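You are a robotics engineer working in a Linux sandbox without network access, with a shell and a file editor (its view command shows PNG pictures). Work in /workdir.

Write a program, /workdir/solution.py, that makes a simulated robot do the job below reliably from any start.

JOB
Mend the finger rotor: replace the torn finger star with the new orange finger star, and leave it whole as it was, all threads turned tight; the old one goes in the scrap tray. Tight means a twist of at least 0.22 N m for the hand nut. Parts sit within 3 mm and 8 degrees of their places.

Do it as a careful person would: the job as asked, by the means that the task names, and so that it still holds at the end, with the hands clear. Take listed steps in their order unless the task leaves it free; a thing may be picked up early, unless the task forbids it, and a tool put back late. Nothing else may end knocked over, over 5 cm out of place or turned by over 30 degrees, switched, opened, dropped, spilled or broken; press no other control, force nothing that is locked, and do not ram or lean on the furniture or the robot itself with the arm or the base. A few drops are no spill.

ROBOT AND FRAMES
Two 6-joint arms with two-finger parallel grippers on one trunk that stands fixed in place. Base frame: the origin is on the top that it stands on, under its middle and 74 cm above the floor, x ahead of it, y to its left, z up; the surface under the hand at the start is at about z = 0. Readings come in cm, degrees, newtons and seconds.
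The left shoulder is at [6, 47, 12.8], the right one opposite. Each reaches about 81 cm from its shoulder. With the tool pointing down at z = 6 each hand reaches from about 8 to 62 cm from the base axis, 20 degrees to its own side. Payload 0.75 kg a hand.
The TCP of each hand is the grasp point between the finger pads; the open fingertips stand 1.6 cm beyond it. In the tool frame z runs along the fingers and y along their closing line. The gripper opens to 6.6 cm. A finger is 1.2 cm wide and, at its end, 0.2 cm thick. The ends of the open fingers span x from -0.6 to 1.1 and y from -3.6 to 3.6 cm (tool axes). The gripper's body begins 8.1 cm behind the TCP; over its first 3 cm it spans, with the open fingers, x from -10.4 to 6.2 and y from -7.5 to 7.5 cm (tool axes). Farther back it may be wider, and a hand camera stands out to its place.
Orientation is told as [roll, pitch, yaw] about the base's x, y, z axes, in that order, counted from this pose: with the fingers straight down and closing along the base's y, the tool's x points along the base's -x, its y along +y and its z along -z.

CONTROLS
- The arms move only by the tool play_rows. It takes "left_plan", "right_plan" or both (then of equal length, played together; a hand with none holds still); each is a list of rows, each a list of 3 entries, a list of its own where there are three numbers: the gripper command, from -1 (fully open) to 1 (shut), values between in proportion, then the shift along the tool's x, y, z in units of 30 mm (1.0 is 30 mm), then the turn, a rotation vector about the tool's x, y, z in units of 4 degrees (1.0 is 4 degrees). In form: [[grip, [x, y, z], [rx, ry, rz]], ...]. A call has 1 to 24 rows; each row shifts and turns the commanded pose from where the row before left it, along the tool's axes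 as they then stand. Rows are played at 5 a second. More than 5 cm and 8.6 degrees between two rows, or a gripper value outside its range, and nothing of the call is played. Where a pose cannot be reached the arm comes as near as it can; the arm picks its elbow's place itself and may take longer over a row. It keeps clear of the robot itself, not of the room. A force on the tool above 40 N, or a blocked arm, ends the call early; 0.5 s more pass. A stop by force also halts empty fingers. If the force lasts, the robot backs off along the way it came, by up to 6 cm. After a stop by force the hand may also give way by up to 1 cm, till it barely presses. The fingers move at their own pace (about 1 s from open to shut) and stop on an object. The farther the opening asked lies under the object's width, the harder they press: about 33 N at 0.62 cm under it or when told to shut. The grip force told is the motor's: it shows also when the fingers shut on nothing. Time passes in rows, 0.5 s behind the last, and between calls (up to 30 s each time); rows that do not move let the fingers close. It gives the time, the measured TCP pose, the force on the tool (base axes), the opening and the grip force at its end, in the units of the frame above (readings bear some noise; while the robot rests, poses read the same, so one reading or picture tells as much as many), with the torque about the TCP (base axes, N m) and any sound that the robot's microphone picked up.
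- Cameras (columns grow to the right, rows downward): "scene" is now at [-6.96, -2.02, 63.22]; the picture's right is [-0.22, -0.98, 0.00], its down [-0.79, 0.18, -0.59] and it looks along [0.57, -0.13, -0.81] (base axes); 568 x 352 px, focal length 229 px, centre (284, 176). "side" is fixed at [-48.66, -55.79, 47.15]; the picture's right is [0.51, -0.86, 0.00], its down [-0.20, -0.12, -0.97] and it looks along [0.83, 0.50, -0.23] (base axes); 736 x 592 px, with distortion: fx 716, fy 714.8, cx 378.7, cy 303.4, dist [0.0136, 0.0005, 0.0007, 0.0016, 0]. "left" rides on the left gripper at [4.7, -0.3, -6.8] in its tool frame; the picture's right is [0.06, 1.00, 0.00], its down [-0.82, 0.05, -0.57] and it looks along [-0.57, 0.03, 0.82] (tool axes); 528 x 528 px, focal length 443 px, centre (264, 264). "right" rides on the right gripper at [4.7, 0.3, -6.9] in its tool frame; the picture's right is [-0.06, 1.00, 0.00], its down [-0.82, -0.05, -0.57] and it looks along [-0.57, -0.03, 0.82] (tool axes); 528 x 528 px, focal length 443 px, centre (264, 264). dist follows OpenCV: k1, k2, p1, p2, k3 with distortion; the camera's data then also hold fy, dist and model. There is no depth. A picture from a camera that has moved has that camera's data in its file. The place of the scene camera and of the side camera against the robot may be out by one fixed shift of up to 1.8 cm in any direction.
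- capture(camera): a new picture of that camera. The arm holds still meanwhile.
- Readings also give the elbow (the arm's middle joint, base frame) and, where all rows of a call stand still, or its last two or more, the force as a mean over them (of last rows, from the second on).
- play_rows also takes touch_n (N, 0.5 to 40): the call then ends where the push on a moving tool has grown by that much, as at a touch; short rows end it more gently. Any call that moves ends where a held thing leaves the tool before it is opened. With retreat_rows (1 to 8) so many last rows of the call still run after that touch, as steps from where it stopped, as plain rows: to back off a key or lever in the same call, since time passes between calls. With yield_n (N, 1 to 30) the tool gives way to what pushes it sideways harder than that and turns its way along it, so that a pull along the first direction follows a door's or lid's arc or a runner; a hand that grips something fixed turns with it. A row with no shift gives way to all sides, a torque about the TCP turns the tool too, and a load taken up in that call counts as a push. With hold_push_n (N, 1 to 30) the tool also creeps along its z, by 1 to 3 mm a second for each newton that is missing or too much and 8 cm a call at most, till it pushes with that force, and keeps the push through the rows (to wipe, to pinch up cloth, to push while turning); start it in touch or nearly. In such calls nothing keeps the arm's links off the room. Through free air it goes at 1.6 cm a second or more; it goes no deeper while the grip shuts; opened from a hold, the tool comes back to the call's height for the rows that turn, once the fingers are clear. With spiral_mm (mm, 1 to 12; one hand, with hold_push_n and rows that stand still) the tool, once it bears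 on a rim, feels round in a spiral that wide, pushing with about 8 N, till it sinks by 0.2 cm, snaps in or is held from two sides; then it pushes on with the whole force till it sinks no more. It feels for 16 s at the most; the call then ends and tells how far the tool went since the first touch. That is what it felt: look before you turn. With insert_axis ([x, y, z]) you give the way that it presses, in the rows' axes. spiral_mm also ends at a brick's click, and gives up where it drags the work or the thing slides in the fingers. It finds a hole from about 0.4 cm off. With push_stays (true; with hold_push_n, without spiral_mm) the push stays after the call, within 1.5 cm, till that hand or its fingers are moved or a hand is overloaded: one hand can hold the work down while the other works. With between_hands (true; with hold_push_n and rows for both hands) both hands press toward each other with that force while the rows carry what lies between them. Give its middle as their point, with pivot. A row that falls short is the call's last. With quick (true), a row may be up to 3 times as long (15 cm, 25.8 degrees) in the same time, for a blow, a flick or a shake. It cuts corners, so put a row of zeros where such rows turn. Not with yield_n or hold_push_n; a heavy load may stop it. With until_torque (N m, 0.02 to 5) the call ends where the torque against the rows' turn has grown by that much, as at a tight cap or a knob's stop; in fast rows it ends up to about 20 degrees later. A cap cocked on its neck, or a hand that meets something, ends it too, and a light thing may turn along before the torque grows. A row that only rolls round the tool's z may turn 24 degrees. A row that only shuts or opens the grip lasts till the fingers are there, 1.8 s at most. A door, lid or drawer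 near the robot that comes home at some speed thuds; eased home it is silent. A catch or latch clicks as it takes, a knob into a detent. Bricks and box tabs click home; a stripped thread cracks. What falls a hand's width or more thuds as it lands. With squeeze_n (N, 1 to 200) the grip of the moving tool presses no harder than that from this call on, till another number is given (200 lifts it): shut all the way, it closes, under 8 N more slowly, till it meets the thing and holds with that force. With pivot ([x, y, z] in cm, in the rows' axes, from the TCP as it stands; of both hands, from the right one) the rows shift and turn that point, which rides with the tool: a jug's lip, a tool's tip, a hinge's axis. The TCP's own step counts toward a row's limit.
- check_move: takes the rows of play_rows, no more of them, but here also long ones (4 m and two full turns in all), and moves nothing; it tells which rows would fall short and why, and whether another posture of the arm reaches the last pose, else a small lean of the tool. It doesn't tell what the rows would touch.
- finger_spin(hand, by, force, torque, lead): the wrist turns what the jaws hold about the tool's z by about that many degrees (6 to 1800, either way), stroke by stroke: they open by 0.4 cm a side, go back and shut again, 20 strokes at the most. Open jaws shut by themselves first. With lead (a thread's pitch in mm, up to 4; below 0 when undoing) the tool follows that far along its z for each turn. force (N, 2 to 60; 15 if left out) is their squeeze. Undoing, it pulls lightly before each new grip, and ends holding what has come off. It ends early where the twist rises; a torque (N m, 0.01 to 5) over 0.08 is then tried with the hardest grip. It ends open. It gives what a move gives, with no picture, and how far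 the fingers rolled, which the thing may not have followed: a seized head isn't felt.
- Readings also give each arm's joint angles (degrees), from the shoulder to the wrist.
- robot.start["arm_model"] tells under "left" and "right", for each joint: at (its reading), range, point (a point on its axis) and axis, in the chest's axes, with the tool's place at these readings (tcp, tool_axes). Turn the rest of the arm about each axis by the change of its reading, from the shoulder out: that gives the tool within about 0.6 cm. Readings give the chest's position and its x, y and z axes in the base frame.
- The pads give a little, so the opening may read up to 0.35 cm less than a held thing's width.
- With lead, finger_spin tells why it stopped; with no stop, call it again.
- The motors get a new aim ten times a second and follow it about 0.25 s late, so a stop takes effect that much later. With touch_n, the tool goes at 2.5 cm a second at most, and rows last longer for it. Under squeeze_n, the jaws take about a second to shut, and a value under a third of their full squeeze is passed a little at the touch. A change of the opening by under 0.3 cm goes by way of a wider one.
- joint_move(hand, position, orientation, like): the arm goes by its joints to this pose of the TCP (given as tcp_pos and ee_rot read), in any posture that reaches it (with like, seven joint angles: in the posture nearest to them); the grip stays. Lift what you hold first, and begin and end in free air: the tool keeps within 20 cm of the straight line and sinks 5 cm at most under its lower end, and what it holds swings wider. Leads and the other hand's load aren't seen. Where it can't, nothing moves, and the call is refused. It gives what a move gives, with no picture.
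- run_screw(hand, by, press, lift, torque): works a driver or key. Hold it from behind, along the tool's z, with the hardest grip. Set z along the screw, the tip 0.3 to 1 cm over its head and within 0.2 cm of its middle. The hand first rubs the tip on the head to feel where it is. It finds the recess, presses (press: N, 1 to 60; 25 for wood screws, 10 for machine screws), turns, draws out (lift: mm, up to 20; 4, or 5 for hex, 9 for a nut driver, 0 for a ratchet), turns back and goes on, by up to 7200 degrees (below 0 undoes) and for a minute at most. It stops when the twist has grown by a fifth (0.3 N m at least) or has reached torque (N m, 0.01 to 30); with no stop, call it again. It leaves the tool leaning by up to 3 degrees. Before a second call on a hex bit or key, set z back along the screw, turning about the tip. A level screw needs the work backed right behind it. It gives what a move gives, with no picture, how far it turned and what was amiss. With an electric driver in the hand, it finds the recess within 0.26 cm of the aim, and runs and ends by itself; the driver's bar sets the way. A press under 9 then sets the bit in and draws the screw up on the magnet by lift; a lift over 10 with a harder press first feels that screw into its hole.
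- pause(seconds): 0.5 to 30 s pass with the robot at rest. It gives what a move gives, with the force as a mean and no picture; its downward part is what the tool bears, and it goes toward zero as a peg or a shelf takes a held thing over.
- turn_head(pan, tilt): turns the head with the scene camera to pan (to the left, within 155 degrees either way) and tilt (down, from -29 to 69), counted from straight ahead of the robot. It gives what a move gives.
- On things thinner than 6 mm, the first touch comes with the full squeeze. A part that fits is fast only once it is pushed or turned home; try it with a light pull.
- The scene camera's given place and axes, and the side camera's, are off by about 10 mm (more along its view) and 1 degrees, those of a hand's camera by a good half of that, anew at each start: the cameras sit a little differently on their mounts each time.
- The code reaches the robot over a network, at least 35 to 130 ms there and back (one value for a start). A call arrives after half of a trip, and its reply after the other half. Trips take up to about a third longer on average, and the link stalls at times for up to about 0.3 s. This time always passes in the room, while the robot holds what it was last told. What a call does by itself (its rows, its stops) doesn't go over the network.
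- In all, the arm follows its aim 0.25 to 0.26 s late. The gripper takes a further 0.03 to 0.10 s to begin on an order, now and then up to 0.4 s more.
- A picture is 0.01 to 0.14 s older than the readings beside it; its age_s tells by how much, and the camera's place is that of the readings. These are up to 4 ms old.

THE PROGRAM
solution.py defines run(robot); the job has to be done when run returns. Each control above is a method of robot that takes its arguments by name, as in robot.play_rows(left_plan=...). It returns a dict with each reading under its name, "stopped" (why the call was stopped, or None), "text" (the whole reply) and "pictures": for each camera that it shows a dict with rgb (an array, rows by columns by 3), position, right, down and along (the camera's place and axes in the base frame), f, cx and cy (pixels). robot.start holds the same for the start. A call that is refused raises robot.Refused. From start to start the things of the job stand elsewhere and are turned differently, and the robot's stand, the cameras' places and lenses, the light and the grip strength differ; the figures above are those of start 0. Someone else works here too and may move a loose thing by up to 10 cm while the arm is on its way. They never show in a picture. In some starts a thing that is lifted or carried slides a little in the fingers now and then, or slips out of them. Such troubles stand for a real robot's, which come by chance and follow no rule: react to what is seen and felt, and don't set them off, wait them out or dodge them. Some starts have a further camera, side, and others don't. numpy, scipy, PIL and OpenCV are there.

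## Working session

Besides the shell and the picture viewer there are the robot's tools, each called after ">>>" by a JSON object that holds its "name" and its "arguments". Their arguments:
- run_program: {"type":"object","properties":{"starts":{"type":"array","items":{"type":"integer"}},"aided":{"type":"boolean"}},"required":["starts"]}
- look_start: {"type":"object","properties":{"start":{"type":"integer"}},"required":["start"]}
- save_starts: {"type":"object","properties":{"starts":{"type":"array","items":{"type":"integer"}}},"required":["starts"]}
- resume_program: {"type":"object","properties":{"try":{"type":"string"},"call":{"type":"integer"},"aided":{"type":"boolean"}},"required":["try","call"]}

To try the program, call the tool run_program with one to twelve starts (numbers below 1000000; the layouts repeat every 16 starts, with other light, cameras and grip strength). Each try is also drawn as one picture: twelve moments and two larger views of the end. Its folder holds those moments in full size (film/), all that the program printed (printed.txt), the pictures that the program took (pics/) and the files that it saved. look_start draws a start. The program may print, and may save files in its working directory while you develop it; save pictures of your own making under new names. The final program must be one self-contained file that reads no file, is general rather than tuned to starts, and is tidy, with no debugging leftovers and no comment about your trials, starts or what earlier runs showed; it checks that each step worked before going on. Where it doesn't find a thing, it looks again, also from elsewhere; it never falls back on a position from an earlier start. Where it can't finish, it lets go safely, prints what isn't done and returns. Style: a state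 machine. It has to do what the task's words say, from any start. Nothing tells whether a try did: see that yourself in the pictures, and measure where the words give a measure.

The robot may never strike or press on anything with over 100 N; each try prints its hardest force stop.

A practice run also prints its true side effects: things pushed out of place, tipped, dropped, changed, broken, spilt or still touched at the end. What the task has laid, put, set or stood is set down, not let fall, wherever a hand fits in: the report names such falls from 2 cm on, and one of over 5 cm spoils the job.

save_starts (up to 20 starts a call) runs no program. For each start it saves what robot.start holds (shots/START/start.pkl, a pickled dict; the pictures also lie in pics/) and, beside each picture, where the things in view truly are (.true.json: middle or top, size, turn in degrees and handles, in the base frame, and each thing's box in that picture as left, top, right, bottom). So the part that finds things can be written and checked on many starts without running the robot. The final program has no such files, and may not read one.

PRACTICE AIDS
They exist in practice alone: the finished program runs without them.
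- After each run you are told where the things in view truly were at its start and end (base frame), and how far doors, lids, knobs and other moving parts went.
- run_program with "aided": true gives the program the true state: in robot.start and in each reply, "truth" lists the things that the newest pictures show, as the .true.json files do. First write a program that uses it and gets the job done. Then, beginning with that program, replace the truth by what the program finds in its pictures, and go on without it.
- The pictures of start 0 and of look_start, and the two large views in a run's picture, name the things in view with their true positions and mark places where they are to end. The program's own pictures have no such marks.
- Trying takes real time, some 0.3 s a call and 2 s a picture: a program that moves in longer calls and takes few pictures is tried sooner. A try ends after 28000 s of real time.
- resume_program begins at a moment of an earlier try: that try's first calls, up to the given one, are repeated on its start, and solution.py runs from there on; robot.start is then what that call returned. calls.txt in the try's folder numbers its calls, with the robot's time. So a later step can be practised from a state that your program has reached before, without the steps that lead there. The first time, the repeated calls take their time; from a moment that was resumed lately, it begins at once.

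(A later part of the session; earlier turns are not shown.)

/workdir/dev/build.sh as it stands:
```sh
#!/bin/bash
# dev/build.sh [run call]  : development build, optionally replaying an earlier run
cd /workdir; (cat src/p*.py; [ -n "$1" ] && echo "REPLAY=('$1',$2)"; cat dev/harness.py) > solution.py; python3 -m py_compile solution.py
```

>>> {"name": "run_program", "arguments": {"starts": [112,113,114,115,116,117,118,119,120,121,122,123]}}

```text
start 112: the program ran to its end; ended at 617 s after 402 calls; force stops 0; side effects: none; picture: runs/028_start112/film.png
truly, at the start (base frame, cm): orange finger star middle [23.5, 5.0, 4.2], turned -90.0 degrees; spacer middle [23.5, 5.0, 6.2], turned -90.0 degrees; green finger star middle [23.5, 5.0, 8.2], turned -90.0 degrees; spacer middle [23.5, 5.0, 10.2], turned -90.0 degrees; orange finger star middle [32.9, -9.0, 1.2], turned -157.0 degrees; spacer middle [23.5, 5.0, 14.2], turned -90.0 degrees; green finger star middle [23.5, 5.0, 16.2], turned -90.0 degrees; pressure ring middle [23.5, 5.0, 17.9], turned -90.0 degrees; hand nut middle [23.5, 5.0, 19.5], turned -90.0 degrees; torn finger star middle [23.5, 5.0, 12.2], turned -90.0 degrees; rotor scrap top [29.0, -35.0, 0.4], turned -90.0 degrees; scrap tray middle [29.0, -35.0, 1.8], turned -90.0 degrees; leaflet middle [60.2, -30.1, 13.3], turned -98.0 degrees
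truly, at the end (base frame, cm): orange finger star middle [23.5, 5.0, 4.2], turned -90.0 degrees; spacer middle [23.5, 5.0, 6.2], turned -90.0 degrees; green finger star middle [23.5, 5.0, 8.2], turned -90.0 degrees; spacer middle [23.5, 5.0, 10.2], turned -90.0 degrees; orange finger star middle [23.5, 5.0, 12.2], turned -90.0 degrees; spacer middle [23.4, 5.0, 14.2], turned -40.0 degrees; green finger star middle [23.5, 5.0, 16.2], turned -90.0 degrees; pressure ring middle [23.6, 5.0, 17.9], turned -150.0 degrees; hand nut middle [23.5, 5.0, 19.5], turned 47.0 degrees; torn finger star middle [28.4, -34.9, 1.6], turned -150.0 degrees; rotor scrap top [29.0, -35.0, 0.4], turned -90.0 degrees; scrap tray middle [29.0, -35.0, 1.8], turned -90.0 degrees; filter screen middle [44.5, -55.0, 2.9], turned -98.0 degrees; leaflet middle [60.2, -30.1, 13.3], turned -98.0 degrees; grease box middle [65.0, 49.0, 3.5], turned -84.0 degrees
The rotor is mended, its nut is tight and the torn star lies in the scrap tray.

start 113: the program ran to its end; ended at 695 s after 439 calls; force stops 0; side effects: none; picture: runs/028_start113/film.png
truly, at the start (base frame, cm): orange finger star middle [23.5, 5.0, 4.2], turned -90.0 degrees; spacer middle [23.5, 5.0, 6.2], turned -90.0 degrees; green finger star middle [23.5, 5.0, 8.2], turned -90.0 degrees; spacer middle [23.5, 5.0, 10.2], turned -90.0 degrees; orange finger star middle [22.6, -9.3, 1.2], turned 58.0 degrees; spacer middle [23.5, 5.0, 14.2], turned -90.0 degrees; green finger star middle [23.5, 5.0, 16.2], turned -90.0 degrees; pressure ring middle [23.5, 5.0, 17.9], turned -90.0 degrees; hand nut middle [23.5, 5.0, 19.5], turned -90.0 degrees; torn finger star middle [23.5, 5.0, 12.2], turned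 -90.0 degrees; rotor scrap top [29.0, -35.0, 0.4], turned -90.0 degrees; scrap tray middle [29.0, -35.0, 1.8], turned -90.0 degrees; leaflet middle [55.2, -23.3, 13.3], turned -78.0 degrees
truly, at the end (base frame, cm): orange finger star middle [23.5, 5.0, 4.2], turned -90.0 degrees; spacer middle [23.5, 5.0, 6.2], turned -90.0 degrees; green finger star middle [23.5, 5.0, 8.2], turned -90.0 degrees; spacer middle [23.5, 5.0, 10.2], turned -90.0 degrees; orange finger star middle [23.5, 5.0, 12.2], turned 89.0 degrees; spacer middle [23.6, 5.0, 14.2], turned -146.0 degrees; green finger star middle [23.5, 5.0, 16.2], turned -91.0 degrees; pressure ring middle [23.5, 4.9, 17.9], turned -87.0 degrees; hand nut middle [23.5, 5.0, 19.5], turned -14.0 degrees; torn finger star middle [29.3, -34.9, 1.6], turned -105.0 degrees; rotor scrap top [29.0, -35.0, 0.4], turned -90.0 degrees; filter screen middle [44.5, -55.0, 2.9], turned -98.0 degrees; scrap tray middle [29.0, -35.0, 1.8], turned -90.0 degrees; leaflet middle [55.2, -23.3, 13.3], turned -78.0 degrees; grease box middle [65.0, 49.0, 3.5], turned -84.0 degrees
pick_up: the torn star is not where it was last seen
The rotor is mended, its nut is tight and the torn star lies in the scrap tray.

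start 114: the program ran to its end; ended at 655 s after 416 calls; force stops 0; side effects: none; picture: runs/028_start114/film.png
truly, at the start (base frame, cm): orange finger star middle [23.5, 5.0, 4.2], turned -90.0 degrees; spacer middle [23.5, 5.0, 6.2], turned -90.0 degrees; green finger star middle [23.5, 5.0, 8.2], turned -90.0 degrees; spacer middle [23.5, 5.0, 10.2], turned -90.0 degrees; orange finger star middle [23.0, -13.6, 1.2], turned 165.0 degrees; spacer middle [23.5, 5.0, 14.2], turned -90.0 degrees; green finger star middle [23.5, 5.0, 16.2], turned -90.0 degrees; pressure ring middle [23.5, 5.0, 17.9], turned -90.0 degrees; hand nut middle [23.5, 5.0, 19.5], turned -90.0 degrees; torn finger star middle [23.5, 5.0, 12.2], turned -90.0 degrees; rotor scrap top [29.0, -35.0, 0.4], turned -90.0 degrees; leaflet middle [52.8, -22.4, 13.3], turned -89.0 degrees; scrap tray middle [29.0, -35.0, 1.8], turned -90.0 degrees
truly, at the end (base frame, cm): orange finger star middle [23.5, 5.0, 4.2], turned -90.0 degrees; spacer middle [23.5, 5.0, 6.2], turned -90.0 degrees; green finger star middle [23.5, 5.0, 8.2], turned -90.0 degrees; spacer middle [23.5, 5.0, 10.2], turned -90.0 degrees; orange finger star middle [23.5, 5.0, 12.2], turned -149.0 degrees; spacer middle [23.6, 5.0, 14.2], turned -106.0 degrees; green finger star middle [23.5, 5.0, 16.2], turned -90.0 degrees; pressure ring middle [23.5, 5.1, 17.9], turned -127.0 degrees; hand nut middle [23.5, 5.0, 19.5], turned -13.0 degrees; torn finger star middle [29.5, -35.3, 1.6], turned 46.0 degrees; rotor scrap top [29.0, -35.0, 0.4], turned -90.0 degrees; filter screen middle [44.5, -55.0, 2.9], turned -98.0 degrees; scrap tray middle [29.0, -35.0, 1.8], turned -90.0 degrees; leaflet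 middle [52.8, -22.4, 13.3], turned -89.0 degrees; grease box middle [65.0, 49.0, 3.5], turned -84.0 degrees
The rotor is mended, its nut is tight and the torn star lies in the scrap tray.

start 115: the program ran to its end; ended at 718 s after 479 calls; force stops 0; side effects: none; picture: runs/028_start115/film.png
truly, at the start (base frame, cm): orange finger star middle [23.5, 0.0, 4.2], turned -90.0 degrees; spacer middle [23.5, 0.0, 6.2], turned -90.0 degrees; green finger star middle [23.5, 0.0, 8.2], turned -90.0 degrees; spacer middle [23.5, 0.0, 10.2], turned -90.0 degrees; orange finger star middle [34.9, -6.8, 1.2], turned 69.0 degrees; spacer middle [23.5, 0.0, 14.2], turned -90.0 degrees; green finger star middle [23.5, 0.0, 16.2], turned -90.0 degrees; pressure ring middle [23.5, 0.0, 17.9], turned -90.0 degrees; hand nut middle [23.5, 0.0, 19.5], turned -90.0 degrees; torn finger star middle [23.5, 0.0, 12.2], turned -90.0 degrees; rotor scrap top [29.0, -40.0, 0.4], turned -90.0 degrees; scrap tray middle [29.0, -40.0, 1.8], turned -90.0 degrees
truly, at the end (base frame, cm): orange finger star middle [23.5, 0.0, 4.2], turned -90.0 degrees; spacer middle [23.5, 0.0, 6.2], turned -90.0 degrees; green finger star middle [23.5, 0.0, 8.2], turned -90.0 degrees; spacer middle [23.5, 0.0, 10.2], turned -90.0 degrees; orange finger star middle [23.5, 0.0, 12.2], turned 150.0 degrees; spacer middle [23.6, 0.0, 14.2], turned -85.0 degrees; green finger star middle [23.5, 0.0, 16.2], turned -89.0 degrees; pressure ring middle [23.5, 0.1, 17.9], turned -108.0 degrees; hand nut middle [23.5, 0.0, 19.5], turned -13.0 degrees; torn finger star middle [29.0, -40.7, 1.6], turned 179.0 degrees; rotor scrap top [29.0, -40.0, 0.4], turned -90.0 degrees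; scrap tray middle [29.0, -40.0, 1.8], turned -90.0 degrees; filter screen middle [44.5, -60.0, 2.9], turned -98.0 degrees; leaflet middle [63.0, -33.2, 13.3], turned -89.0 degrees; grease box middle [65.0, 44.0, 3.5], turned -84.0 degrees
mount: the left hand has no free way to [23.6  0.1 24.2]
mount: the new star catches on the shaft
mount: the green star catches on the shaft
mount: the green star catches on the shaft
The rotor is mended, its nut is tight and the torn star lies in the scrap tray.

start 116: the program ran to its end; ended at 622 s after 403 calls; force stops 0; side effects: none; picture: runs/028_start116/film.png
truly, at the start (base frame, cm): orange finger star middle [23.5, 5.0, 4.2], turned -90.0 degrees; spacer middle [23.5, 5.0, 6.2], turned -90.0 degrees; green finger star middle [23.5, 5.0, 8.2], turned -90.0 degrees; spacer middle [23.5, 5.0, 10.2], turned -90.0 degrees; orange finger star middle [15.7, -12.2, 1.2], turned 160.0 degrees; spacer middle [23.5, 5.0, 14.2], turned -90.0 degrees; green finger star middle [23.5, 5.0, 16.2], turned -90.0 degrees; pressure ring middle [23.5, 5.0, 17.9], turned -90.0 degrees; hand nut middle [23.5, 5.0, 19.5], turned -90.0 degrees; torn finger star middle [23.5, 5.0, 12.2], turned -90.0 degrees; rotor scrap top [29.0, -35.0, 0.4], turned -90.0 degrees; leaflet middle [54.9, -21.0, 13.3], turned -101.0 degrees; scrap tray middle [29.0, -35.0, 1.8], turned -90.0 degrees
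truly, at the end (base frame, cm): orange finger star middle [23.5, 5.0, 4.2], turned -90.0 degrees; spacer middle [23.5, 5.0, 6.2], turned -90.0 degrees; green finger star middle [23.5, 5.0, 8.2], turned -90.0 degrees; spacer middle [23.5, 5.0, 10.2], turned -90.0 degrees; orange finger star middle [23.5, 5.0, 12.2], turned 149.0 degrees; spacer middle [23.5, 5.0, 14.2], turned -91.0 degrees; green finger star middle [23.5, 5.0, 16.2], turned -90.0 degrees; pressure ring middle [23.4, 5.0, 17.9], turned -135.0 degrees; hand nut middle [23.5, 5.0, 19.5], turned 107.0 degrees; torn finger star middle [29.6, -35.2, 1.6], turned -150.0 degrees; rotor scrap top [29.0, -35.0, 0.4], turned -90.0 degrees; scrap tray middle [29.0, -35.0, 1.8], turned -90.0 degrees; filter screen middle [44.5, -55.0, 2.9], turned -98.0 degrees; leaflet middle [54.9, -21.0, 13.3], turned -101.0 degrees; grease box middle [65.0, 49.0, 3.5], turned -84.0 degrees
The rotor is mended, its nut is tight and the torn star lies in the scrap tray.

start 117: the program ran to its end; ended at 658 s after 428 calls; force stops 0; side effects: none; picture: runs/028_start117/film.png
truly, at the start (base frame, cm): orange finger star middle [23.5, 5.0, 4.2], turned -90.0 degrees; spacer middle [23.5, 5.0, 6.2], turned -90.0 degrees; green finger star middle [23.5, 5.0, 8.2], turned -90.0 degrees; spacer middle [23.5, 5.0, 10.2], turned -90.0 degrees; orange finger star middle [20.9, -10.4, 1.2], turned 76.0 degrees; spacer middle [23.5, 5.0, 14.2], turned -90.0 degrees; green finger star middle [23.5, 5.0, 16.2], turned -90.0 degrees; pressure ring middle [23.5, 5.0, 17.9], turned -90.0 degrees; hand nut middle [23.5, 5.0, 19.5], turned -90.0 degrees; torn finger star middle [23.5, 5.0, 12.2], turned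 -90.0 degrees; rotor scrap top [29.0, -35.0, 0.4], turned -90.0 degrees; leaflet middle [56.8, -22.7, 13.3], turned -75.0 degrees; scrap tray middle [29.0, -35.0, 1.8], turned -90.0 degrees
truly, at the end (base frame, cm): orange finger star middle [23.5, 5.0, 4.2], turned -90.0 degrees; spacer middle [23.5, 5.0, 6.2], turned -90.0 degrees; green finger star middle [23.5, 5.0, 8.2], turned -90.0 degrees; spacer middle [23.5, 5.0, 10.2], turned -90.0 degrees; orange finger star middle [23.5, 5.0, 12.2], turned -150.0 degrees; spacer middle [23.5, 5.0, 14.2], turned -90.0 degrees; green finger star middle [23.5, 5.0, 16.2], turned -90.0 degrees; pressure ring middle [23.4, 5.0, 17.9], turned -126.0 degrees; hand nut middle [23.5, 5.0, 19.5], turned -73.0 degrees; torn finger star middle [29.3, -35.5, 1.6], turned 0.0 degrees; rotor scrap top [29.0, -35.0, 0.4], turned -90.0 degrees; scrap tray middle [29.0, -35.0, 1.8], turned -90.0 degrees; filter screen middle [44.5, -55.0, 2.9], turned -98.0 degrees; leaflet middle [56.8, -22.7, 13.3], turned -75.0 degrees; grease box middle [65.0, 49.0, 3.5], turned -84.0 degrees
The rotor is mended, its nut is tight and the torn star lies in the scrap tray.

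start 118: the program ran to its end; ended at 621 s after 392 calls; force stops 0; side effects: none; picture: runs/028_start118/film.png
truly, at the start (base frame, cm): orange finger star middle [23.5, 5.0, 4.2], turned -90.0 degrees; spacer middle [23.5, 5.0, 6.2], turned -90.0 degrees; green finger star middle [23.5, 5.0, 8.2], turned -90.0 degrees; spacer middle [23.5, 5.0, 10.2], turned -90.0 degrees; orange finger star middle [36.5, -12.2, 1.2], turned -130.0 degrees; spacer middle [23.5, 5.0, 14.2], turned -90.0 degrees; green finger star middle [23.5, 5.0, 16.2], turned -90.0 degrees; pressure ring middle [23.5, 5.0, 17.9], turned -90.0 degrees; hand nut middle [23.5, 5.0, 19.5], turned -90.0 degrees; torn finger star middle [23.5, 5.0, 12.2], turned -90.0 degrees; rotor scrap top [29.0, -35.0, 0.4], turned -90.0 degrees; scrap tray middle [29.0, -35.0, 1.8], turned -90.0 degrees; leaflet middle [59.0, -10.8, 13.3], turned -90.0 degrees
truly, at the end (base frame, cm): orange finger star middle [23.5, 5.0, 4.2], turned -90.0 degrees; spacer middle [23.5, 5.0, 6.2], turned -90.0 degrees; green finger star middle [23.5, 5.0, 8.2], turned -90.0 degrees; spacer middle [23.5, 5.0, 10.2], turned -90.0 degrees; orange finger star middle [23.5, 5.0, 12.2], turned -30.0 degrees; spacer middle [23.5, 5.0, 14.2], turned -98.0 degrees; green finger star middle [23.5, 5.0, 16.2], turned -90.0 degrees; pressure ring middle [23.5, 5.1, 17.9], turned -82.0 degrees; hand nut middle [23.5, 5.0, 19.5], turned -13.0 degrees; torn finger star middle [28.9, -35.2, 1.6], turned 164.0 degrees; rotor scrap top [29.0, -35.0, 0.4], turned -90.0 degrees; scrap tray middle [29.0, -35.0, 1.8], turned -90.0 degrees; filter screen middle [44.5, -55.0, 2.9], turned -98.0 degrees; grease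 box middle [65.0, 49.0, 3.5], turned -84.0 degrees
pick_up: the spacer is not where it was last seen
The rotor is mended, its nut is tight and the torn star lies in the scrap tray.

start 119: the program ran to its end; ended at 635 s after 415 calls; force stops 0; side effects: none; picture: runs/028_start119/film.png
truly, at the start (base frame, cm): orange finger star middle [23.5, 5.0, 4.2], turned -90.0 degrees; spacer middle [23.5, 5.0, 6.2], turned -90.0 degrees; green finger star middle [23.5, 5.0, 8.2], turned -90.0 degrees; spacer middle [23.5, 5.0, 10.2], turned -90.0 degrees; orange finger star middle [30.8, -8.8, 1.2], turned -40.0 degrees; spacer middle [23.5, 5.0, 14.2], turned -90.0 degrees; green finger star middle [23.5, 5.0, 16.2], turned -90.0 degrees; pressure ring middle [23.5, 5.0, 17.9], turned -90.0 degrees; hand nut middle [23.5, 5.0, 19.5], turned -90.0 degrees; torn finger star middle [23.5, 5.0, 12.2], turned -90.0 degrees; rotor scrap top [29.0, -35.0, 0.4], turned -90.0 degrees; leaflet middle [54.6, -28.9, 13.3], turned -90.0 degrees; scrap tray middle [29.0, -35.0, 1.8], turned -90.0 degrees
truly, at the end (base frame, cm): orange finger star middle [23.5, 5.0, 4.2], turned -90.0 degrees; spacer middle [23.5, 5.0, 6.2], turned -90.0 degrees; green finger star middle [23.5, 5.0, 8.2], turned -90.0 degrees; spacer middle [23.5, 5.0, 10.2], turned -90.0 degrees; orange finger star middle [23.5, 5.0, 12.2], turned -30.0 degrees; spacer middle [23.6, 4.9, 14.2], turned -103.0 degrees; green finger star middle [23.5, 5.0, 16.2], turned -90.0 degrees; pressure ring middle [23.5, 4.9, 17.9], turned -131.0 degrees; hand nut middle [23.5, 5.0, 19.5], turned -12.0 degrees; torn finger star middle [29.5, -35.3, 1.6], turned -134.0 degrees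; rotor scrap top [29.0, -35.0, 0.4], turned -90.0 degrees; filter screen middle [44.5, -55.0, 2.9], turned -98.0 degrees; scrap tray middle [29.0, -35.0, 1.8], turned -90.0 degrees; leaflet middle [54.6, -28.9, 13.3], turned -90.0 degrees; grease box middle [65.0, 49.0, 3.5], turned -84.0 degrees
The rotor is mended, its nut is tight and the torn star lies in the scrap tray.

start 120: the program ran to its end; ended at 667 s after 407 calls; force stops 0; side effects: none; picture: runs/028_start120/film.png
truly, at the start (base frame, cm): orange finger star middle [23.5, 5.0, 4.2], turned -90.0 degrees; spacer middle [23.5, 5.0, 6.2], turned -90.0 degrees; green finger star middle [23.5, 5.0, 8.2], turned -90.0 degrees; spacer middle [23.5, 5.0, 10.2], turned -90.0 degrees; orange finger star middle [23.2, -10.4, 1.2], turned 147.0 degrees; spacer middle [23.5, 5.0, 14.2], turned -90.0 degrees; green finger star middle [23.5, 5.0, 16.2], turned -90.0 degrees; pressure ring middle [23.5, 5.0, 17.9], turned -90.0 degrees; hand nut middle [23.5, 5.0, 19.5], turned -90.0 degrees; torn finger star middle [23.5, 5.0, 12.2], turned -90.0 degrees; rotor scrap top [29.0, -35.0, 0.4], turned -90.0 degrees; leaflet middle [54.3, -13.7, 13.3], turned -88.0 degrees; scrap tray middle [29.0, -35.0, 1.8], turned -90.0 degrees
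truly, at the end (base frame, cm): orange finger star middle [23.5, 5.0, 4.2], turned -90.0 degrees; spacer middle [23.5, 5.0, 6.2], turned -90.0 degrees; green finger star middle [23.5, 5.0, 8.2], turned -90.0 degrees; spacer middle [23.5, 5.0, 10.2], turned -90.0 degrees; orange finger star middle [23.5, 5.0, 12.2], turned -151.0 degrees; spacer middle [23.6, 5.1, 14.2], turned 62.0 degrees; green finger star middle [23.5, 5.0, 16.2], turned -90.0 degrees; pressure ring middle [23.4, 5.0, 17.9], turned -87.0 degrees; hand nut middle [23.5, 5.0, 19.5], turned -13.0 degrees; torn finger star middle [29.1, -35.3, 1.6], turned 106.0 degrees; rotor scrap top [29.0, -35.0, 0.4], turned -90.0 degrees; scrap tray middle [29.0, -35.0, 1.8], turned -90.0 degrees; filter screen middle [44.5, -55.0, 2.9], turned -98.0 degrees; grease box middle [65.0, 49.0, 3.5], turned -84.0 degrees
The rotor is mended, its nut is tight and the torn star lies in the scrap tray.

start 121: the program ran to its end; ended at 621 s after 415 calls; force stops 0; side effects: none; picture: runs/028_start121/film.png
truly, at the start (base frame, cm): orange finger star middle [23.5, 5.0, 4.2], turned -90.0 degrees; spacer middle [23.5, 5.0, 6.2], turned -90.0 degrees; green finger star middle [23.5, 5.0, 8.2], turned -90.0 degrees; spacer middle [23.5, 5.0, 10.2], turned -90.0 degrees; orange finger star middle [33.5, -6.4, 1.2], turned -112.0 degrees; spacer middle [23.5, 5.0, 14.2], turned -90.0 degrees; green finger star middle [23.5, 5.0, 16.2], turned -90.0 degrees; pressure ring middle [23.5, 5.0, 17.9], turned -90.0 degrees; hand nut middle [23.5, 5.0, 19.5], turned -90.0 degrees; torn finger star middle [23.5, 5.0, 12.2], turned -90.0 degrees; rotor scrap top [29.0, -35.0, 0.4], turned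 -90.0 degrees; scrap tray middle [29.0, -35.0, 1.8], turned -90.0 degrees; leaflet middle [57.3, -23.0, 13.3], turned -94.0 degrees
truly, at the end (base frame, cm): orange finger star middle [23.5, 5.0, 4.2], turned -90.0 degrees; spacer middle [23.5, 5.0, 6.2], turned -90.0 degrees; green finger star middle [23.5, 5.0, 8.2], turned -90.0 degrees; spacer middle [23.5, 5.0, 10.2], turned -90.0 degrees; orange finger star middle [23.5, 5.0, 12.2], turned -30.0 degrees; spacer middle [23.6, 4.9, 14.2], turned -105.0 degrees; green finger star middle [23.5, 5.0, 16.2], turned -150.0 degrees; pressure ring middle [23.5, 4.9, 17.9], turned 15.0 degrees; hand nut middle [23.5, 5.0, 19.5], turned -12.0 degrees; torn finger star middle [29.3, -35.2, 1.6], turned -151.0 degrees; rotor scrap top [29.0, -35.0, 0.4], turned -90.0 degrees; filter screen middle [44.5, -55.0, 2.9], turned -98.0 degrees; scrap tray middle [29.0, -35.0, 1.8], turned -90.0 degrees; leaflet middle [57.3, -23.0, 13.3], turned -94.0 degrees; grease box middle [65.0, 49.0, 3.5], turned -84.0 degrees
The rotor is mended, its nut is tight and the torn star lies in the scrap tray.

start 122: the program ran to its end; ended at 586 s after 372 calls; force stops 0; side effects: none; picture: runs/028_start122/film.png
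truly, at the start (base frame, cm): orange finger star middle [23.5, 5.0, 4.2], turned -90.0 degrees; spacer middle [23.5, 5.0, 6.2], turned -90.0 degrees; green finger star middle [23.5, 5.0, 8.2], turned -90.0 degrees; spacer middle [23.5, 5.0, 10.2], turned -90.0 degrees; orange finger star middle [37.2, 1.2, 1.2], turned -134.0 degrees; spacer middle [23.5, 5.0, 14.2], turned -90.0 degrees; green finger star middle [23.5, 5.0, 16.2], turned -90.0 degrees; pressure ring middle [23.5, 5.0, 17.9], turned -90.0 degrees; hand nut middle [23.5, 5.0, 19.5], turned -90.0 degrees; torn finger star middle [23.5, 5.0, 12.2], turned -90.0 degrees; rotor scrap top [29.0, -35.0, 0.4], turned -90.0 degrees; scrap tray middle [29.0, -35.0, 1.8], turned -90.0 degrees; leaflet middle [61.0, -30.5, 13.3], turned -88.0 degrees
truly, at the end (base frame, cm): orange finger star middle [23.5, 5.0, 4.2], turned -90.0 degrees; spacer middle [23.5, 5.0, 6.2], turned -90.0 degrees; green finger star middle [23.5, 5.0, 8.2], turned -90.0 degrees; spacer middle [23.5, 5.0, 10.2], turned -90.0 degrees; orange finger star middle [23.5, 5.0, 12.2], turned 151.0 degrees; spacer middle [23.5, 4.9, 14.2], turned 53.0 degrees; green finger star middle [23.5, 5.0, 16.2], turned -89.0 degrees; pressure ring middle [23.5, 5.1, 17.9], turned -155.0 degrees; hand nut middle [23.5, 5.0, 19.5], turned -13.0 degrees; torn finger star middle [29.1, -35.4, 1.6], turned -150.0 degrees; rotor scrap top [29.0, -35.0, 0.4], turned -90.0 degrees; scrap tray middle [29.0, -35.0, 1.8], turned -90.0 degrees; filter screen middle [44.5, -55.0, 2.9], turned -98.0 degrees; leaflet middle [61.0, -30.5, 13.3], turned -88.0 degrees; grease box middle [65.0, 49.0, 3.5], turned -84.0 degrees
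The rotor is mended, its nut is tight and the torn star lies in the scrap tray.

start 123: the program ran to its end; ended at 614 s after 386 calls; force stops 0; side effects: none; picture: runs/028_start123/film.png
truly, at the start (base frame, cm): orange finger star middle [23.5, 5.0, 4.2], turned -90.0 degrees; spacer middle [23.5, 5.0, 6.2], turned -90.0 degrees; green finger star middle [23.5, 5.0, 8.2], turned -90.0 degrees; spacer middle [23.5, 5.0, 10.2], turned -90.0 degrees; orange finger star middle [34.2, -14.0, 1.2], turned -166.0 degrees; spacer middle [23.5, 5.0, 14.2], turned -90.0 degrees; green finger star middle [23.5, 5.0, 16.2], turned -90.0 degrees; pressure ring middle [23.5, 5.0, 17.9], turned -90.0 degrees; hand nut middle [23.5, 5.0, 19.5], turned -90.0 degrees; torn finger star middle [23.5, 5.0, 12.2], turned -90.0 degrees; rotor scrap top [29.0, -35.0, 0.4], turned -90.0 degrees; scrap tray middle [29.0, -35.0, 1.8], turned -90.0 degrees; leaflet middle [60.6, -20.6, 13.3], turned -97.0 degrees
truly, at the end (base frame, cm): orange finger star middle [23.5, 5.0, 4.2], turned -90.0 degrees; spacer middle [23.5, 5.0, 6.2], turned -90.0 degrees; green finger star middle [23.5, 5.0, 8.2], turned -90.0 degrees; spacer middle [23.5, 5.0, 10.2], turned -90.0 degrees; orange finger star middle [23.5, 4.9, 12.2], turned -150.0 degrees; spacer middle [23.5, 5.0, 14.2], turned -43.0 degrees; green finger star middle [23.5, 5.0, 16.2], turned -91.0 degrees; pressure ring middle [23.5, 5.0, 17.9], turned -87.0 degrees; hand nut middle [23.5, 5.0, 19.5], turned 48.0 degrees; torn finger star middle [29.0, -35.3, 1.6], turned -150.0 degrees; rotor scrap top [29.0, -35.0, 0.4], turned -90.0 degrees; scrap tray middle [29.0, -35.0, 1.8], turned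 -90.0 degrees; filter screen middle [44.5, -55.0, 2.9], turned -98.0 degrees; grease box middle [65.0, 49.0, 3.5], turned -84.0 degrees; leaflet middle [60.6, -20.6, 13.3], turned -97.0 degrees
The rotor is mended, its nut is tight and the torn star lies in the scrap tray.
```

View /workdir/runs/028_start115/film.png

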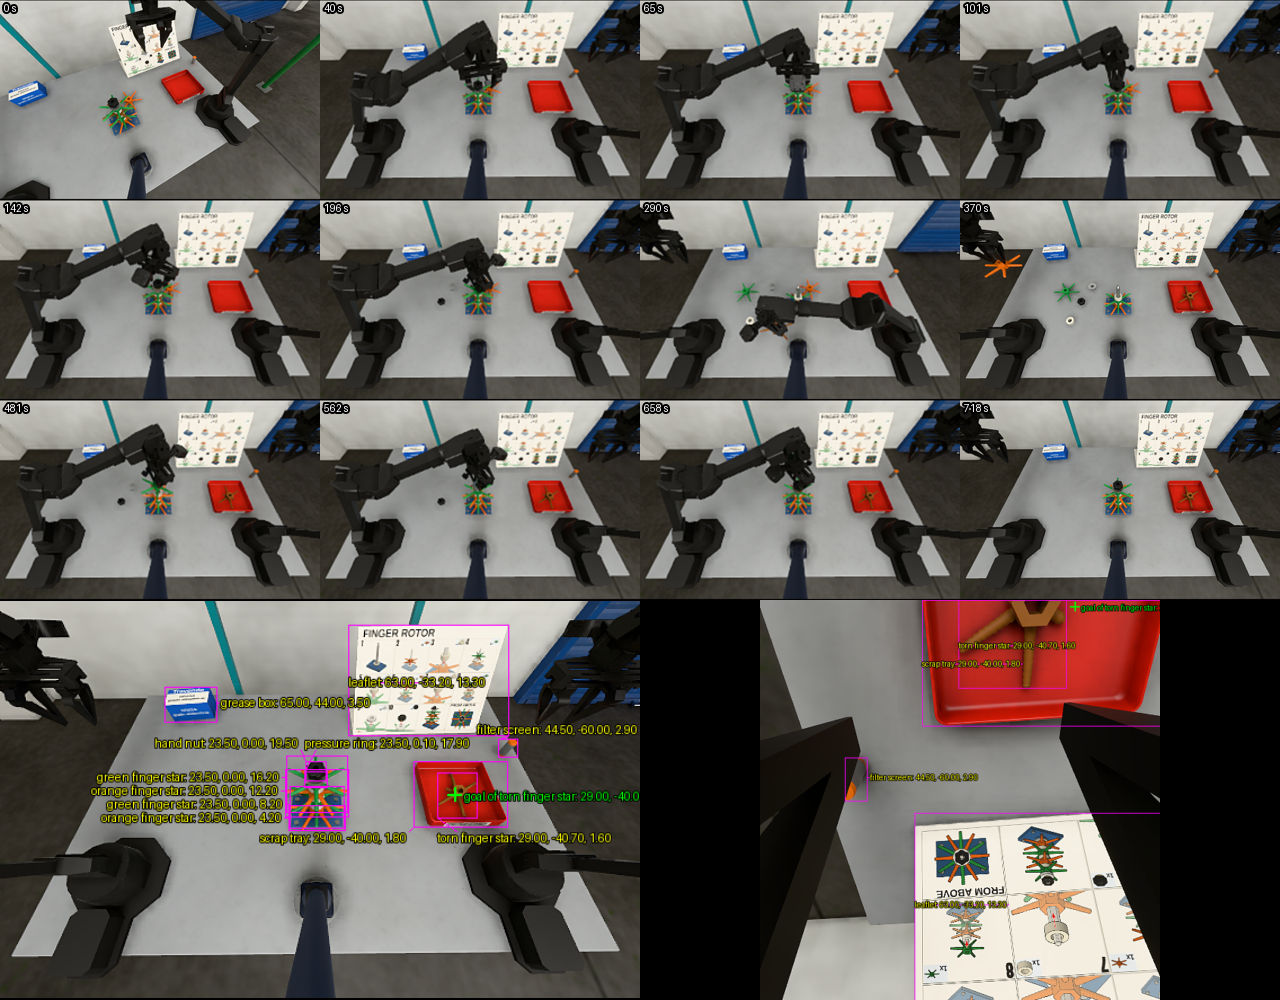

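```bash
cd /workdir; ls runs/028_start115; head -c 600 runs/028_start115/calls.txt; ls runs/028_start115/pics | wc -l
```

```text
calls.txt
film
film.png
pics
printed.txt
solution.py
1 1.4 s turn_head
2 1.5 s capture
3 4.9 s play_rows
4 5.0 s capture
5 7.9 s play_rows
6 8.0 s capture
7 11.7 s play_rows
8 11.8 s capture
9 15.7 s play_rows
10 15.8 s capture
11 21.5 s play_rows
12 22.7 s play_rows
13 26.0 s play_rows
14 26.0 s capture
15 29.5 s play_rows
16 29.6 s capture
17 34.0 s play_rows
18 34.1 s capture
19 40.0 s play_rows
20 41.2 s play_rows
21 41.3 s capture
22 45.2 s play_rows
23 45.3 s capture
24 49.5 s play_rows
25 50.5 s turn_head
26 50.8 s capture
27 52.4 s turn_head
28 52.5 s capture
29 54.5 s play_rows
30 60.0 s play_rows
31 62.4 s play_rows
32 62.5 s capture
3184
```

```bash
cd /workdir && dev/build.sh
```

```text
(no output)
```

>>> {"name": "run_program", "arguments": {"starts": [115,19,35,211], "aided": true}}

```text
start 115: the program ran to its end; ended at 627 s after 396 calls; force stops 0; side effects: none; picture: runs/029_start115/film.png
truly, at the start (base frame, cm): orange finger star middle [23.5, 0.0, 4.2], turned -90.0 degrees; spacer middle [23.5, 0.0, 6.2], turned -90.0 degrees; green finger star middle [23.5, 0.0, 8.2], turned -90.0 degrees; spacer middle [23.5, 0.0, 10.2], turned -90.0 degrees; orange finger star middle [34.9, -6.8, 1.2], turned 69.0 degrees; spacer middle [23.5, 0.0, 14.2], turned -90.0 degrees; green finger star middle [23.5, 0.0, 16.2], turned -90.0 degrees; pressure ring middle [23.5, 0.0, 17.9], turned -90.0 degrees; hand nut middle [23.5, 0.0, 19.5], turned -90.0 degrees; torn finger star middle [23.5, 0.0, 12.2], turned -90.0 degrees; rotor scrap top [29.0, -40.0, 0.4], turned -90.0 degrees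; scrap tray middle [29.0, -40.0, 1.8], turned -90.0 degrees
truly, at the end (base frame, cm): orange finger star middle [23.5, 0.0, 4.2], turned -90.0 degrees; spacer middle [23.5, 0.0, 6.2], turned -90.0 degrees; green finger star middle [23.5, 0.0, 8.2], turned -90.0 degrees; spacer middle [23.5, 0.0, 10.2], turned -90.0 degrees; orange finger star middle [23.5, -0.1, 12.2], turned 90.0 degrees; spacer middle [23.4, 0.0, 14.2], turned -85.0 degrees; green finger star middle [23.5, 0.0, 16.2], turned -90.0 degrees; pressure ring middle [23.5, 0.0, 17.9], turned -154.0 degrees; hand nut middle [23.5, 0.0, 19.5], turned -12.0 degrees; torn finger star middle [28.9, -40.6, 1.6], turned 180.0 degrees; rotor scrap top [29.0, -40.0, 0.4], turned -90.0 degrees; scrap tray middle [29.0, -40.0, 1.8], turned -90.0 degrees; filter screen middle [44.5, -60.0, 2.9], turned -98.0 degrees; leaflet middle [63.0, -33.2, 13.3], turned -89.0 degrees; grease box middle [65.0, 44.0, 3.5], turned -84.0 degrees
The rotor is mended, its nut is tight and the torn star lies in the scrap tray.

start 19: the program ran to its end; ended at 610 s after 392 calls; force stops 0; side effects: none; picture: runs/029_start19/film.png
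truly, at the start (base frame, cm): orange finger star middle [23.5, 0.0, 4.2], turned -90.0 degrees; spacer middle [23.5, 0.0, 6.2], turned -90.0 degrees; green finger star middle [23.5, 0.0, 8.2], turned -90.0 degrees; spacer middle [23.5, 0.0, 10.2], turned -90.0 degrees; orange finger star middle [35.0, -6.8, 1.2], turned 69.0 degrees; spacer middle [23.5, 0.0, 14.2], turned -90.0 degrees; green finger star middle [23.5, 0.0, 16.2], turned -90.0 degrees; pressure ring middle [23.5, 0.0, 17.9], turned -90.0 degrees; hand nut middle [23.5, 0.0, 19.5], turned -90.0 degrees; torn finger star middle [23.5, 0.0, 12.2], turned -90.0 degrees; rotor scrap top [29.0, -40.0, 0.4], turned -90.0 degrees; scrap tray middle [29.0, -40.0, 1.8], turned -90.0 degrees; leaflet middle [63.1, -33.2, 13.3], turned -89.0 degrees
truly, at the end (base frame, cm): orange finger star middle [23.5, 0.0, 4.2], turned -90.0 degrees; spacer middle [23.5, 0.0, 6.2], turned -90.0 degrees; green finger star middle [23.5, 0.0, 8.2], turned -90.0 degrees; spacer middle [23.5, 0.0, 10.2], turned -90.0 degrees; orange finger star middle [23.5, 0.0, 12.2], turned 90.0 degrees; spacer middle [23.5, -0.1, 14.2], turned -84.0 degrees; green finger star middle [23.5, 0.0, 16.2], turned -90.0 degrees; pressure ring middle [23.6, 0.1, 17.9], turned -118.0 degrees; hand nut middle [23.5, 0.0, 19.5], turned -14.0 degrees; torn finger star middle [29.0, -40.8, 1.6], turned -180.0 degrees; rotor scrap top [29.0, -40.0, 0.4], turned -90.0 degrees; scrap tray middle [29.0, -40.0, 1.8], turned -90.0 degrees; filter screen middle [44.5, -60.0, 2.9], turned -98.0 degrees; leaflet middle [63.1, -33.2, 13.3], turned -89.0 degrees; grease box middle [65.0, 44.0, 3.5], turned -84.0 degrees
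The rotor is mended, its nut is tight and the torn star lies in the scrap tray.

start 35: the program ran to its end; ended at 658 s after 423 calls; force stops 0; side effects: none; picture: runs/029_start35/film.png
truly, at the start (base frame, cm): orange finger star middle [23.5, 0.0, 4.2], turned -90.0 degrees; spacer middle [23.5, 0.0, 6.2], turned -90.0 degrees; green finger star middle [23.5, 0.0, 8.2], turned -90.0 degrees; spacer middle [23.5, 0.0, 10.2], turned -90.0 degrees; orange finger star middle [34.9, -6.8, 1.2], turned 69.0 degrees; spacer middle [23.5, 0.0, 14.2], turned -90.0 degrees; green finger star middle [23.5, 0.0, 16.2], turned -90.0 degrees; pressure ring middle [23.5, 0.0, 17.9], turned -90.0 degrees; hand nut middle [23.5, 0.0, 19.5], turned -90.0 degrees; torn finger star middle [23.5, 0.0, 12.2], turned -90.0 degrees; rotor scrap top [29.0, -40.0, 0.4], turned -90.0 degrees; scrap tray middle [29.0, -40.0, 1.8], turned -90.0 degrees
truly, at the end (base frame, cm): orange finger star middle [23.5, 0.0, 4.2], turned -90.0 degrees; spacer middle [23.5, 0.0, 6.2], turned -90.0 degrees; green finger star middle [23.5, 0.0, 8.2], turned -90.0 degrees; spacer middle [23.5, 0.0, 10.2], turned -90.0 degrees; orange finger star middle [23.5, 0.0, 12.2], turned 90.0 degrees; spacer middle [23.5, 0.0, 14.2], turned -85.0 degrees; green finger star middle [23.5, 0.0, 16.2], turned -90.0 degrees; pressure ring middle [23.5, -0.1, 17.9], turned -125.0 degrees; hand nut middle [23.5, 0.0, 19.5], turned -73.0 degrees; torn finger star middle [29.1, -40.2, 1.6], turned -180.0 degrees; rotor scrap top [29.0, -40.0, 0.4], turned -90.0 degrees; scrap tray middle [29.0, -40.0, 1.8], turned -90.0 degrees; filter screen middle [44.5, -60.0, 2.9], turned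 -98.0 degrees; leaflet middle [63.0, -33.2, 13.3], turned -89.0 degrees; grease box middle [65.0, 44.0, 3.5], turned -84.0 degrees
The rotor is mended, its nut is tight and the torn star lies in the scrap tray.

start 211: the program ran to its end; ended at 617 s after 398 calls; force stops 0; side effects: none; picture: runs/029_start211/film.png
truly, at the start (base frame, cm): orange finger star middle [23.5, 0.0, 4.2], turned -90.0 degrees; spacer middle [23.5, 0.0, 6.2], turned -90.0 degrees; green finger star middle [23.5, 0.0, 8.2], turned -90.0 degrees; spacer middle [23.5, 0.0, 10.2], turned -90.0 degrees; orange finger star middle [34.9, -6.8, 1.2], turned 69.0 degrees; spacer middle [23.5, 0.0, 14.2], turned -90.0 degrees; green finger star middle [23.5, 0.0, 16.2], turned -90.0 degrees; pressure ring middle [23.5, 0.0, 17.9], turned -90.0 degrees; hand nut middle [23.5, 0.0, 19.5], turned -90.0 degrees; torn finger star middle [23.5, 0.0, 12.2], turned -90.0 degrees; rotor scrap top [29.0, -40.0, 0.4], turned -90.0 degrees; scrap tray middle [29.0, -40.0, 1.8], turned -90.0 degrees
truly, at the end (base frame, cm): orange finger star middle [23.5, 0.0, 4.2], turned -90.0 degrees; spacer middle [23.5, 0.0, 6.2], turned -89.0 degrees; green finger star middle [23.5, 0.0, 8.2], turned -89.0 degrees; spacer middle [23.5, 0.0, 10.2], turned -89.0 degrees; orange finger star middle [23.5, 0.0, 12.2], turned 91.0 degrees; spacer middle [23.5, 0.0, 14.2], turned -87.0 degrees; green finger star middle [23.5, 0.0, 16.2], turned -89.0 degrees; pressure ring middle [23.5, 0.0, 17.9], turned -123.0 degrees; hand nut middle [23.5, 0.0, 19.5], turned -12.0 degrees; torn finger star middle [29.5, -40.8, 1.6], turned 180.0 degrees; rotor scrap top [29.0, -40.0, 0.4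], turned -90.0 degrees; scrap tray middle [29.0, -40.0, 1.8], turned -90.0 degrees; filter screen middle [44.5, -60.0, 2.9], turned -98.0 degrees; leaflet middle [63.0, -33.2, 13.3], turned -89.0 degrees; grease box middle [65.0, 44.0, 3.5], turned -84.0 degrees
The rotor is mended, its nut is tight and the torn star lies in the scrap tray.
```

```bash
cd /workdir && cp dev/final_v7.py solution.py; for s in 115 19 35 211; do echo == $s; grep -E 'TROUBLE|\] cal|offered|down to|seated|nut at' runs/029_start$s/notes.txt | cut -c1-150; done
```

```text
== 115
[23] cal [23.62  0.1   0.    0.    0.    0.2 ] [[-1.1, -0.4, 0.0, 1.8, 1.0, -3.1], [-1.6, -0.7, 0.5, 4.6, -0.5, -3.1]] misfit 4.7
[235] offered [ 0.03 -0.04 20.41 -0.29 -0.09 60.35]
[236] down to 19.1 [ 0.06 -0.06 18.83  0.12 -0.15 60.49]
[237] down to 17.7 [ 0.06 -0.05 17.58  0.44 -0.21 60.26]
[238] down to 16.9 [ 0.1  -0.01 16.94 -0.2  -0.04 60.54]
[239] down to 11.4 [ 0.12 -0.04 11.75 -0.95 -0.05 60.  ]
[242] seated 11.0 [ 0.15 -0.02 11.05 -0.31 -0.23 60.01]
[260] offered [-0.01  0.03 20.48  0.03 -0.12  0.44]
[261] down to 19.1 [ 0.02  0.08 19.01  0.67  0.11  0.5 ]
[262] down to 17.7 [ 0.15 -0.   17.68  0.32 -0.09  0.41]
[263] down to 16.9 [ 0.1  -0.04 17.   -0.29 -0.25  0.58]
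[264] down to 13.8 [ 0.1  -0.05 13.87 -0.05 -0.08  0.46]
[266] seated 13.4 [ 0.07 -0.06 13.41  0.37  0.2   0.47]
[283] offered [ 0.05 -0.05 20.33 -0.15  0.02 -0.11]
[284] down to 19.1 [ 0.11 -0.08 18.86  0.16  0.11 -0.06]
[285] down to 17.7 [ 0.14 -0.03 17.66  0.01  0.15  0.03]
[286] down to 16.9 [ 0.09  0.01 16.79  0.3  -0.12 -0.5 ]
[287] down to 15.4 [ 0.05  0.02 15.41  0.16  0.28 -0.22]
[289] seated 15.0 [ 0.06  0.03 14.98  0.39  0.31 -0.2 ]
[306] offered [ -0.04   0.05  20.33   0.67   0.15 -59.88]
[307] down to 19.1 [  0.04   0.13  18.99   0.8    0.22 -59.74]
[308] down to 17.799999999999997 [  0.15   0.13  17.74   0.51   0.05 -60.04]
[310] seated 17.4 [  0.09   0.1   17.42   0.74   0.07 -60.23]
[333] offered [   0.06    0.     20.15    0.4    -0.16 -179.6 ]
[335] nut at [   0.04    0.04   19.48   -0.08    0.16 -179.8 ]
[336] nut at [   0.02   -0.     19.33   -0.4     0.42 -114.47]
== 19
[22] cal [23.59  0.19  0.    0.    0.    0.2 ] [[-1.2, -0.5, 0.0, 1.8, 1.2, -3.1], [-1.5, -0.5, 0.4, 4.5, -0.5, -2.9]] misfit 2.4
[231] offered [-0.03  0.01 20.27  0.27  0.33 -0.31]
[232] down to 19.1 [ 0.12  0.07 18.88  0.72  0.3  -0.36]
[233] down to 17.7 [ 0.12  0.05 17.74  0.26  0.26 -0.55]
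[234] down to 16.9 [ 0.12  0.   17.04  0.09  0.16 -0.5 ]
[235] down to 11.4 [ 0.15  0.05 11.44  0.56  0.   -0.16]
[238] seated 11.0 [ 0.18  0.03 11.07  0.62 -0.08 -0.14]
[258] offered [-0.04 -0.04 20.21 -0.34  0.28 -0.12]
[259] down to 19.1 [ 0.14 -0.03 18.69 -0.32  0.22 -0.36]
[260] down to 17.7 [ 0.2  -0.08 17.58 -0.11  0.25 -0.4 ]
[261] down to 16.9 [ 0.14 -0.08 16.79 -0.48 -0.24  0.19]
[262] down to 13.8 [ 0.16 -0.04 13.69 -0.61  0.3  -0.14]
[264] seated 13.4 [ 0.21 -0.08 13.5  -0.44  0.4  -0.14]
[282] offered [ 0.04  0.02 20.13  0.22  0.03 -0.09]
[283] down to 19.1 [ 0.2   0.06 18.91  0.05 -0.19 -0.15]
[284] down to 17.7 [ 0.16 -0.05 17.89  0.08 -0.04  0.01]
[285] down to 16.9 [ 0.12  0.01 16.63  0.52  0.02 -0.02]
[286] down to 15.4 [ 0.13  0.03 15.59  0.12 -0.1  -0.23]
[289] seated 15.0 [ 0.17 -0.03 15.06  0.64  0.   -0.43]
[306] offered [  0.05   0.03  20.24  -0.42   0.05 -60.17]
[307] down to 19.1 [  0.13   0.01  19.13  -0.43   0.17 -60.31]
[308] down to 17.799999999999997 [  0.28  -0.02  17.81  -0.38   0.09 -60.22]
[311] seated 17.4 [  0.19   0.02  17.48  -0.07   0.55 -60.43]
[330] offered [ -0.02  -0.06  20.4    0.23   0.54 179.82]
[332] nut at [  0.13   0.02  19.52   0.15   1.15 179.45]
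[333] nut at [   0.04    0.03   19.3    -0.85    0.56 -114.46]
== 35
[22] cal [23.69  0.17  0.    0.    0.    0.23] [[-1.3, -0.5, 0.1, 1.7, 1.1, -3.1], [-1.6, -0.6, 0.5, 4.5, -0.6, -3.1]] misfit 3.4
[210] offered [-0.01  0.04 20.53 -0.12  0.06 -0.11]
[211] down to 19.1 [ 0.17 -0.13 19.2  -0.56 -0.16 -0.12]
[212] down to 17.7 [ 0.21 -0.09 17.76 -0.27 -0.06 -0.33]
[213] down to 16.9 [ 0.08 -0.04 16.8   0.01 -0.1  -0.18]
[214] down to 11.4 [ 0.12  0.   11.49 -0.06 -0.01 -0.26]
[217] seated 11.0 [ 0.12  0.01 11.07  0.42  0.18 -0.26]
[283] offered [ 0.01  0.05 20.23 -0.01  0.17 -0.14]
[284] down to 19.1 [ 0.21  0.01 18.97 -0.34 -0.09 -0.25]
[285] down to 17.7 [ 0.2   0.03 17.63 -0.04 -0.   -0.28]
[286] down to 16.9 [ 0.09  0.01 17.   -0.05 -0.13  0.17]
[287] down to 13.8 [ 0.09 -0.03 13.69 -0.02  0.15 -0.34]
[289] seated 13.4 [ 0.13 -0.   13.52  0.34  0.15 -0.35]
[307] offered [ 0.01  0.03 20.49  0.01  0.16 -0.17]
[308] down to 19.1 [ 0.09 -0.01 18.83  0.37  0.09 -0.29]
[309] down to 17.7 [ 0.2  -0.02 17.73  0.04  0.02 -0.69]
[310] down to 16.9 [ 0.14 -0.09 16.73 -0.11 -0.44 -0.11]
[311] down to 15.4 [ 0.11  0.02 15.46 -0.27 -0.04 -0.63]
[314] seated 15.0 [ 0.11  0.06 15.04  0.11  0.1  -0.62]
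[333] offered [-0.06 -0.01 20.39  0.11  0.44 -0.13]
[334] down to 19.1 [ 0.17 -0.16 18.89  0.02  0.4  -0.37]
[335] down to 17.799999999999997 [ 0.15 -0.05 17.67 -0.06  0.36 -0.28]
[338] seated 17.4 [ 0.14 -0.05 17.45  0.02  0.41 -0.27]
[354] offered [-0.07  0.06 20.34  0.1  -0.27 59.84]
[356] nut at [ 0.13  0.03 19.55 -0.09 -0.18 60.02]
[357] nut at [  0.13   0.01  19.31  -1.21  -0.95 125.15]
== 211
[22] cal [23.64  0.2   0.    0.    0.    0.25] [[-1.3, -0.5, 0.1, 1.8, 1.2, -3.2], [-1.5, -0.5, 0.3, 4.5, -0.4, -3.1]] misfit 3.1
[234] offered [ 0.07  0.05 20.39 -0.19 -0.1   0.46]
[235] down to 19.1 [ 0.29 -0.04 18.69  0.18 -0.02  0.81]
[236] down to 17.7 [ 0.27  0.04 17.83 -0.19 -0.37  0.61]
[237] down to 16.9 [ 0.16  0.01 17.22 -0.72 -0.12  0.76]
[238] down to 11.4 [ 0.22  0.06 11.36 -0.15 -0.07  0.6 ]
[241] seated 11.0 [ 0.21  0.05 11.06  0.07 -0.04  0.61]
[259] offered [-0.06  0.06 20.25 -0.3   0.19  0.5 ]
[260] down to 19.1 [ 0.19  0.16 19.08  0.06 -0.28  0.73]
[261] down to 17.7 [ 0.17  0.06 17.69 -0.38  0.04  1.03]
[262] down to 16.9 [ 0.11  0.01 17.12 -0.65  0.24  0.76]
[263] down to 13.8 [ 0.16  0.02 13.76 -0.95 -0.2   0.99]
[265] seated 13.4 [ 0.16  0.06 13.6  -0.36 -0.17  0.89]
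[287] offered [ 0.01 -0.06 20.35 -0.19  0.18  0.54]
[288] down to 19.1 [ 0.08 -0.06 18.81  0.18  0.52  0.96]
[289] down to 17.7 [ 0.21 -0.05 17.8  -0.05  0.14  1.05]
[290] down to 16.9 [ 0.18 -0.02 16.66 -0.06  0.16  0.73]
[291] down to 15.4 [ 0.17  0.   15.35 -0.41 -0.2   1.04]
[293] seated 15.0 [ 0.18  0.01 15.04 -0.25 -0.09  1.05]
[314] offered [  0.05   0.03  20.42   0.11  -0.13 -59.58]
[315] down to 19.1 [  0.23  -0.07  18.84   0.01  -0.16 -59.08]
[316] down to 17.799999999999997 [  0.13   0.1   17.7   -0.    -0.15 -59.09]
[318] seated 17.4 [  0.1    0.03  17.45   0.2    0.11 -59.09]
[335] offered [   0.04    0.02   20.26    0.58   -0.6  -179.5 ]
[337] nut at [   0.14    0.05   19.52    0.02   -1.29 -179.03]
[338] nut at [   0.05    0.04   19.28   -1.36    0.18 -113.96]
```

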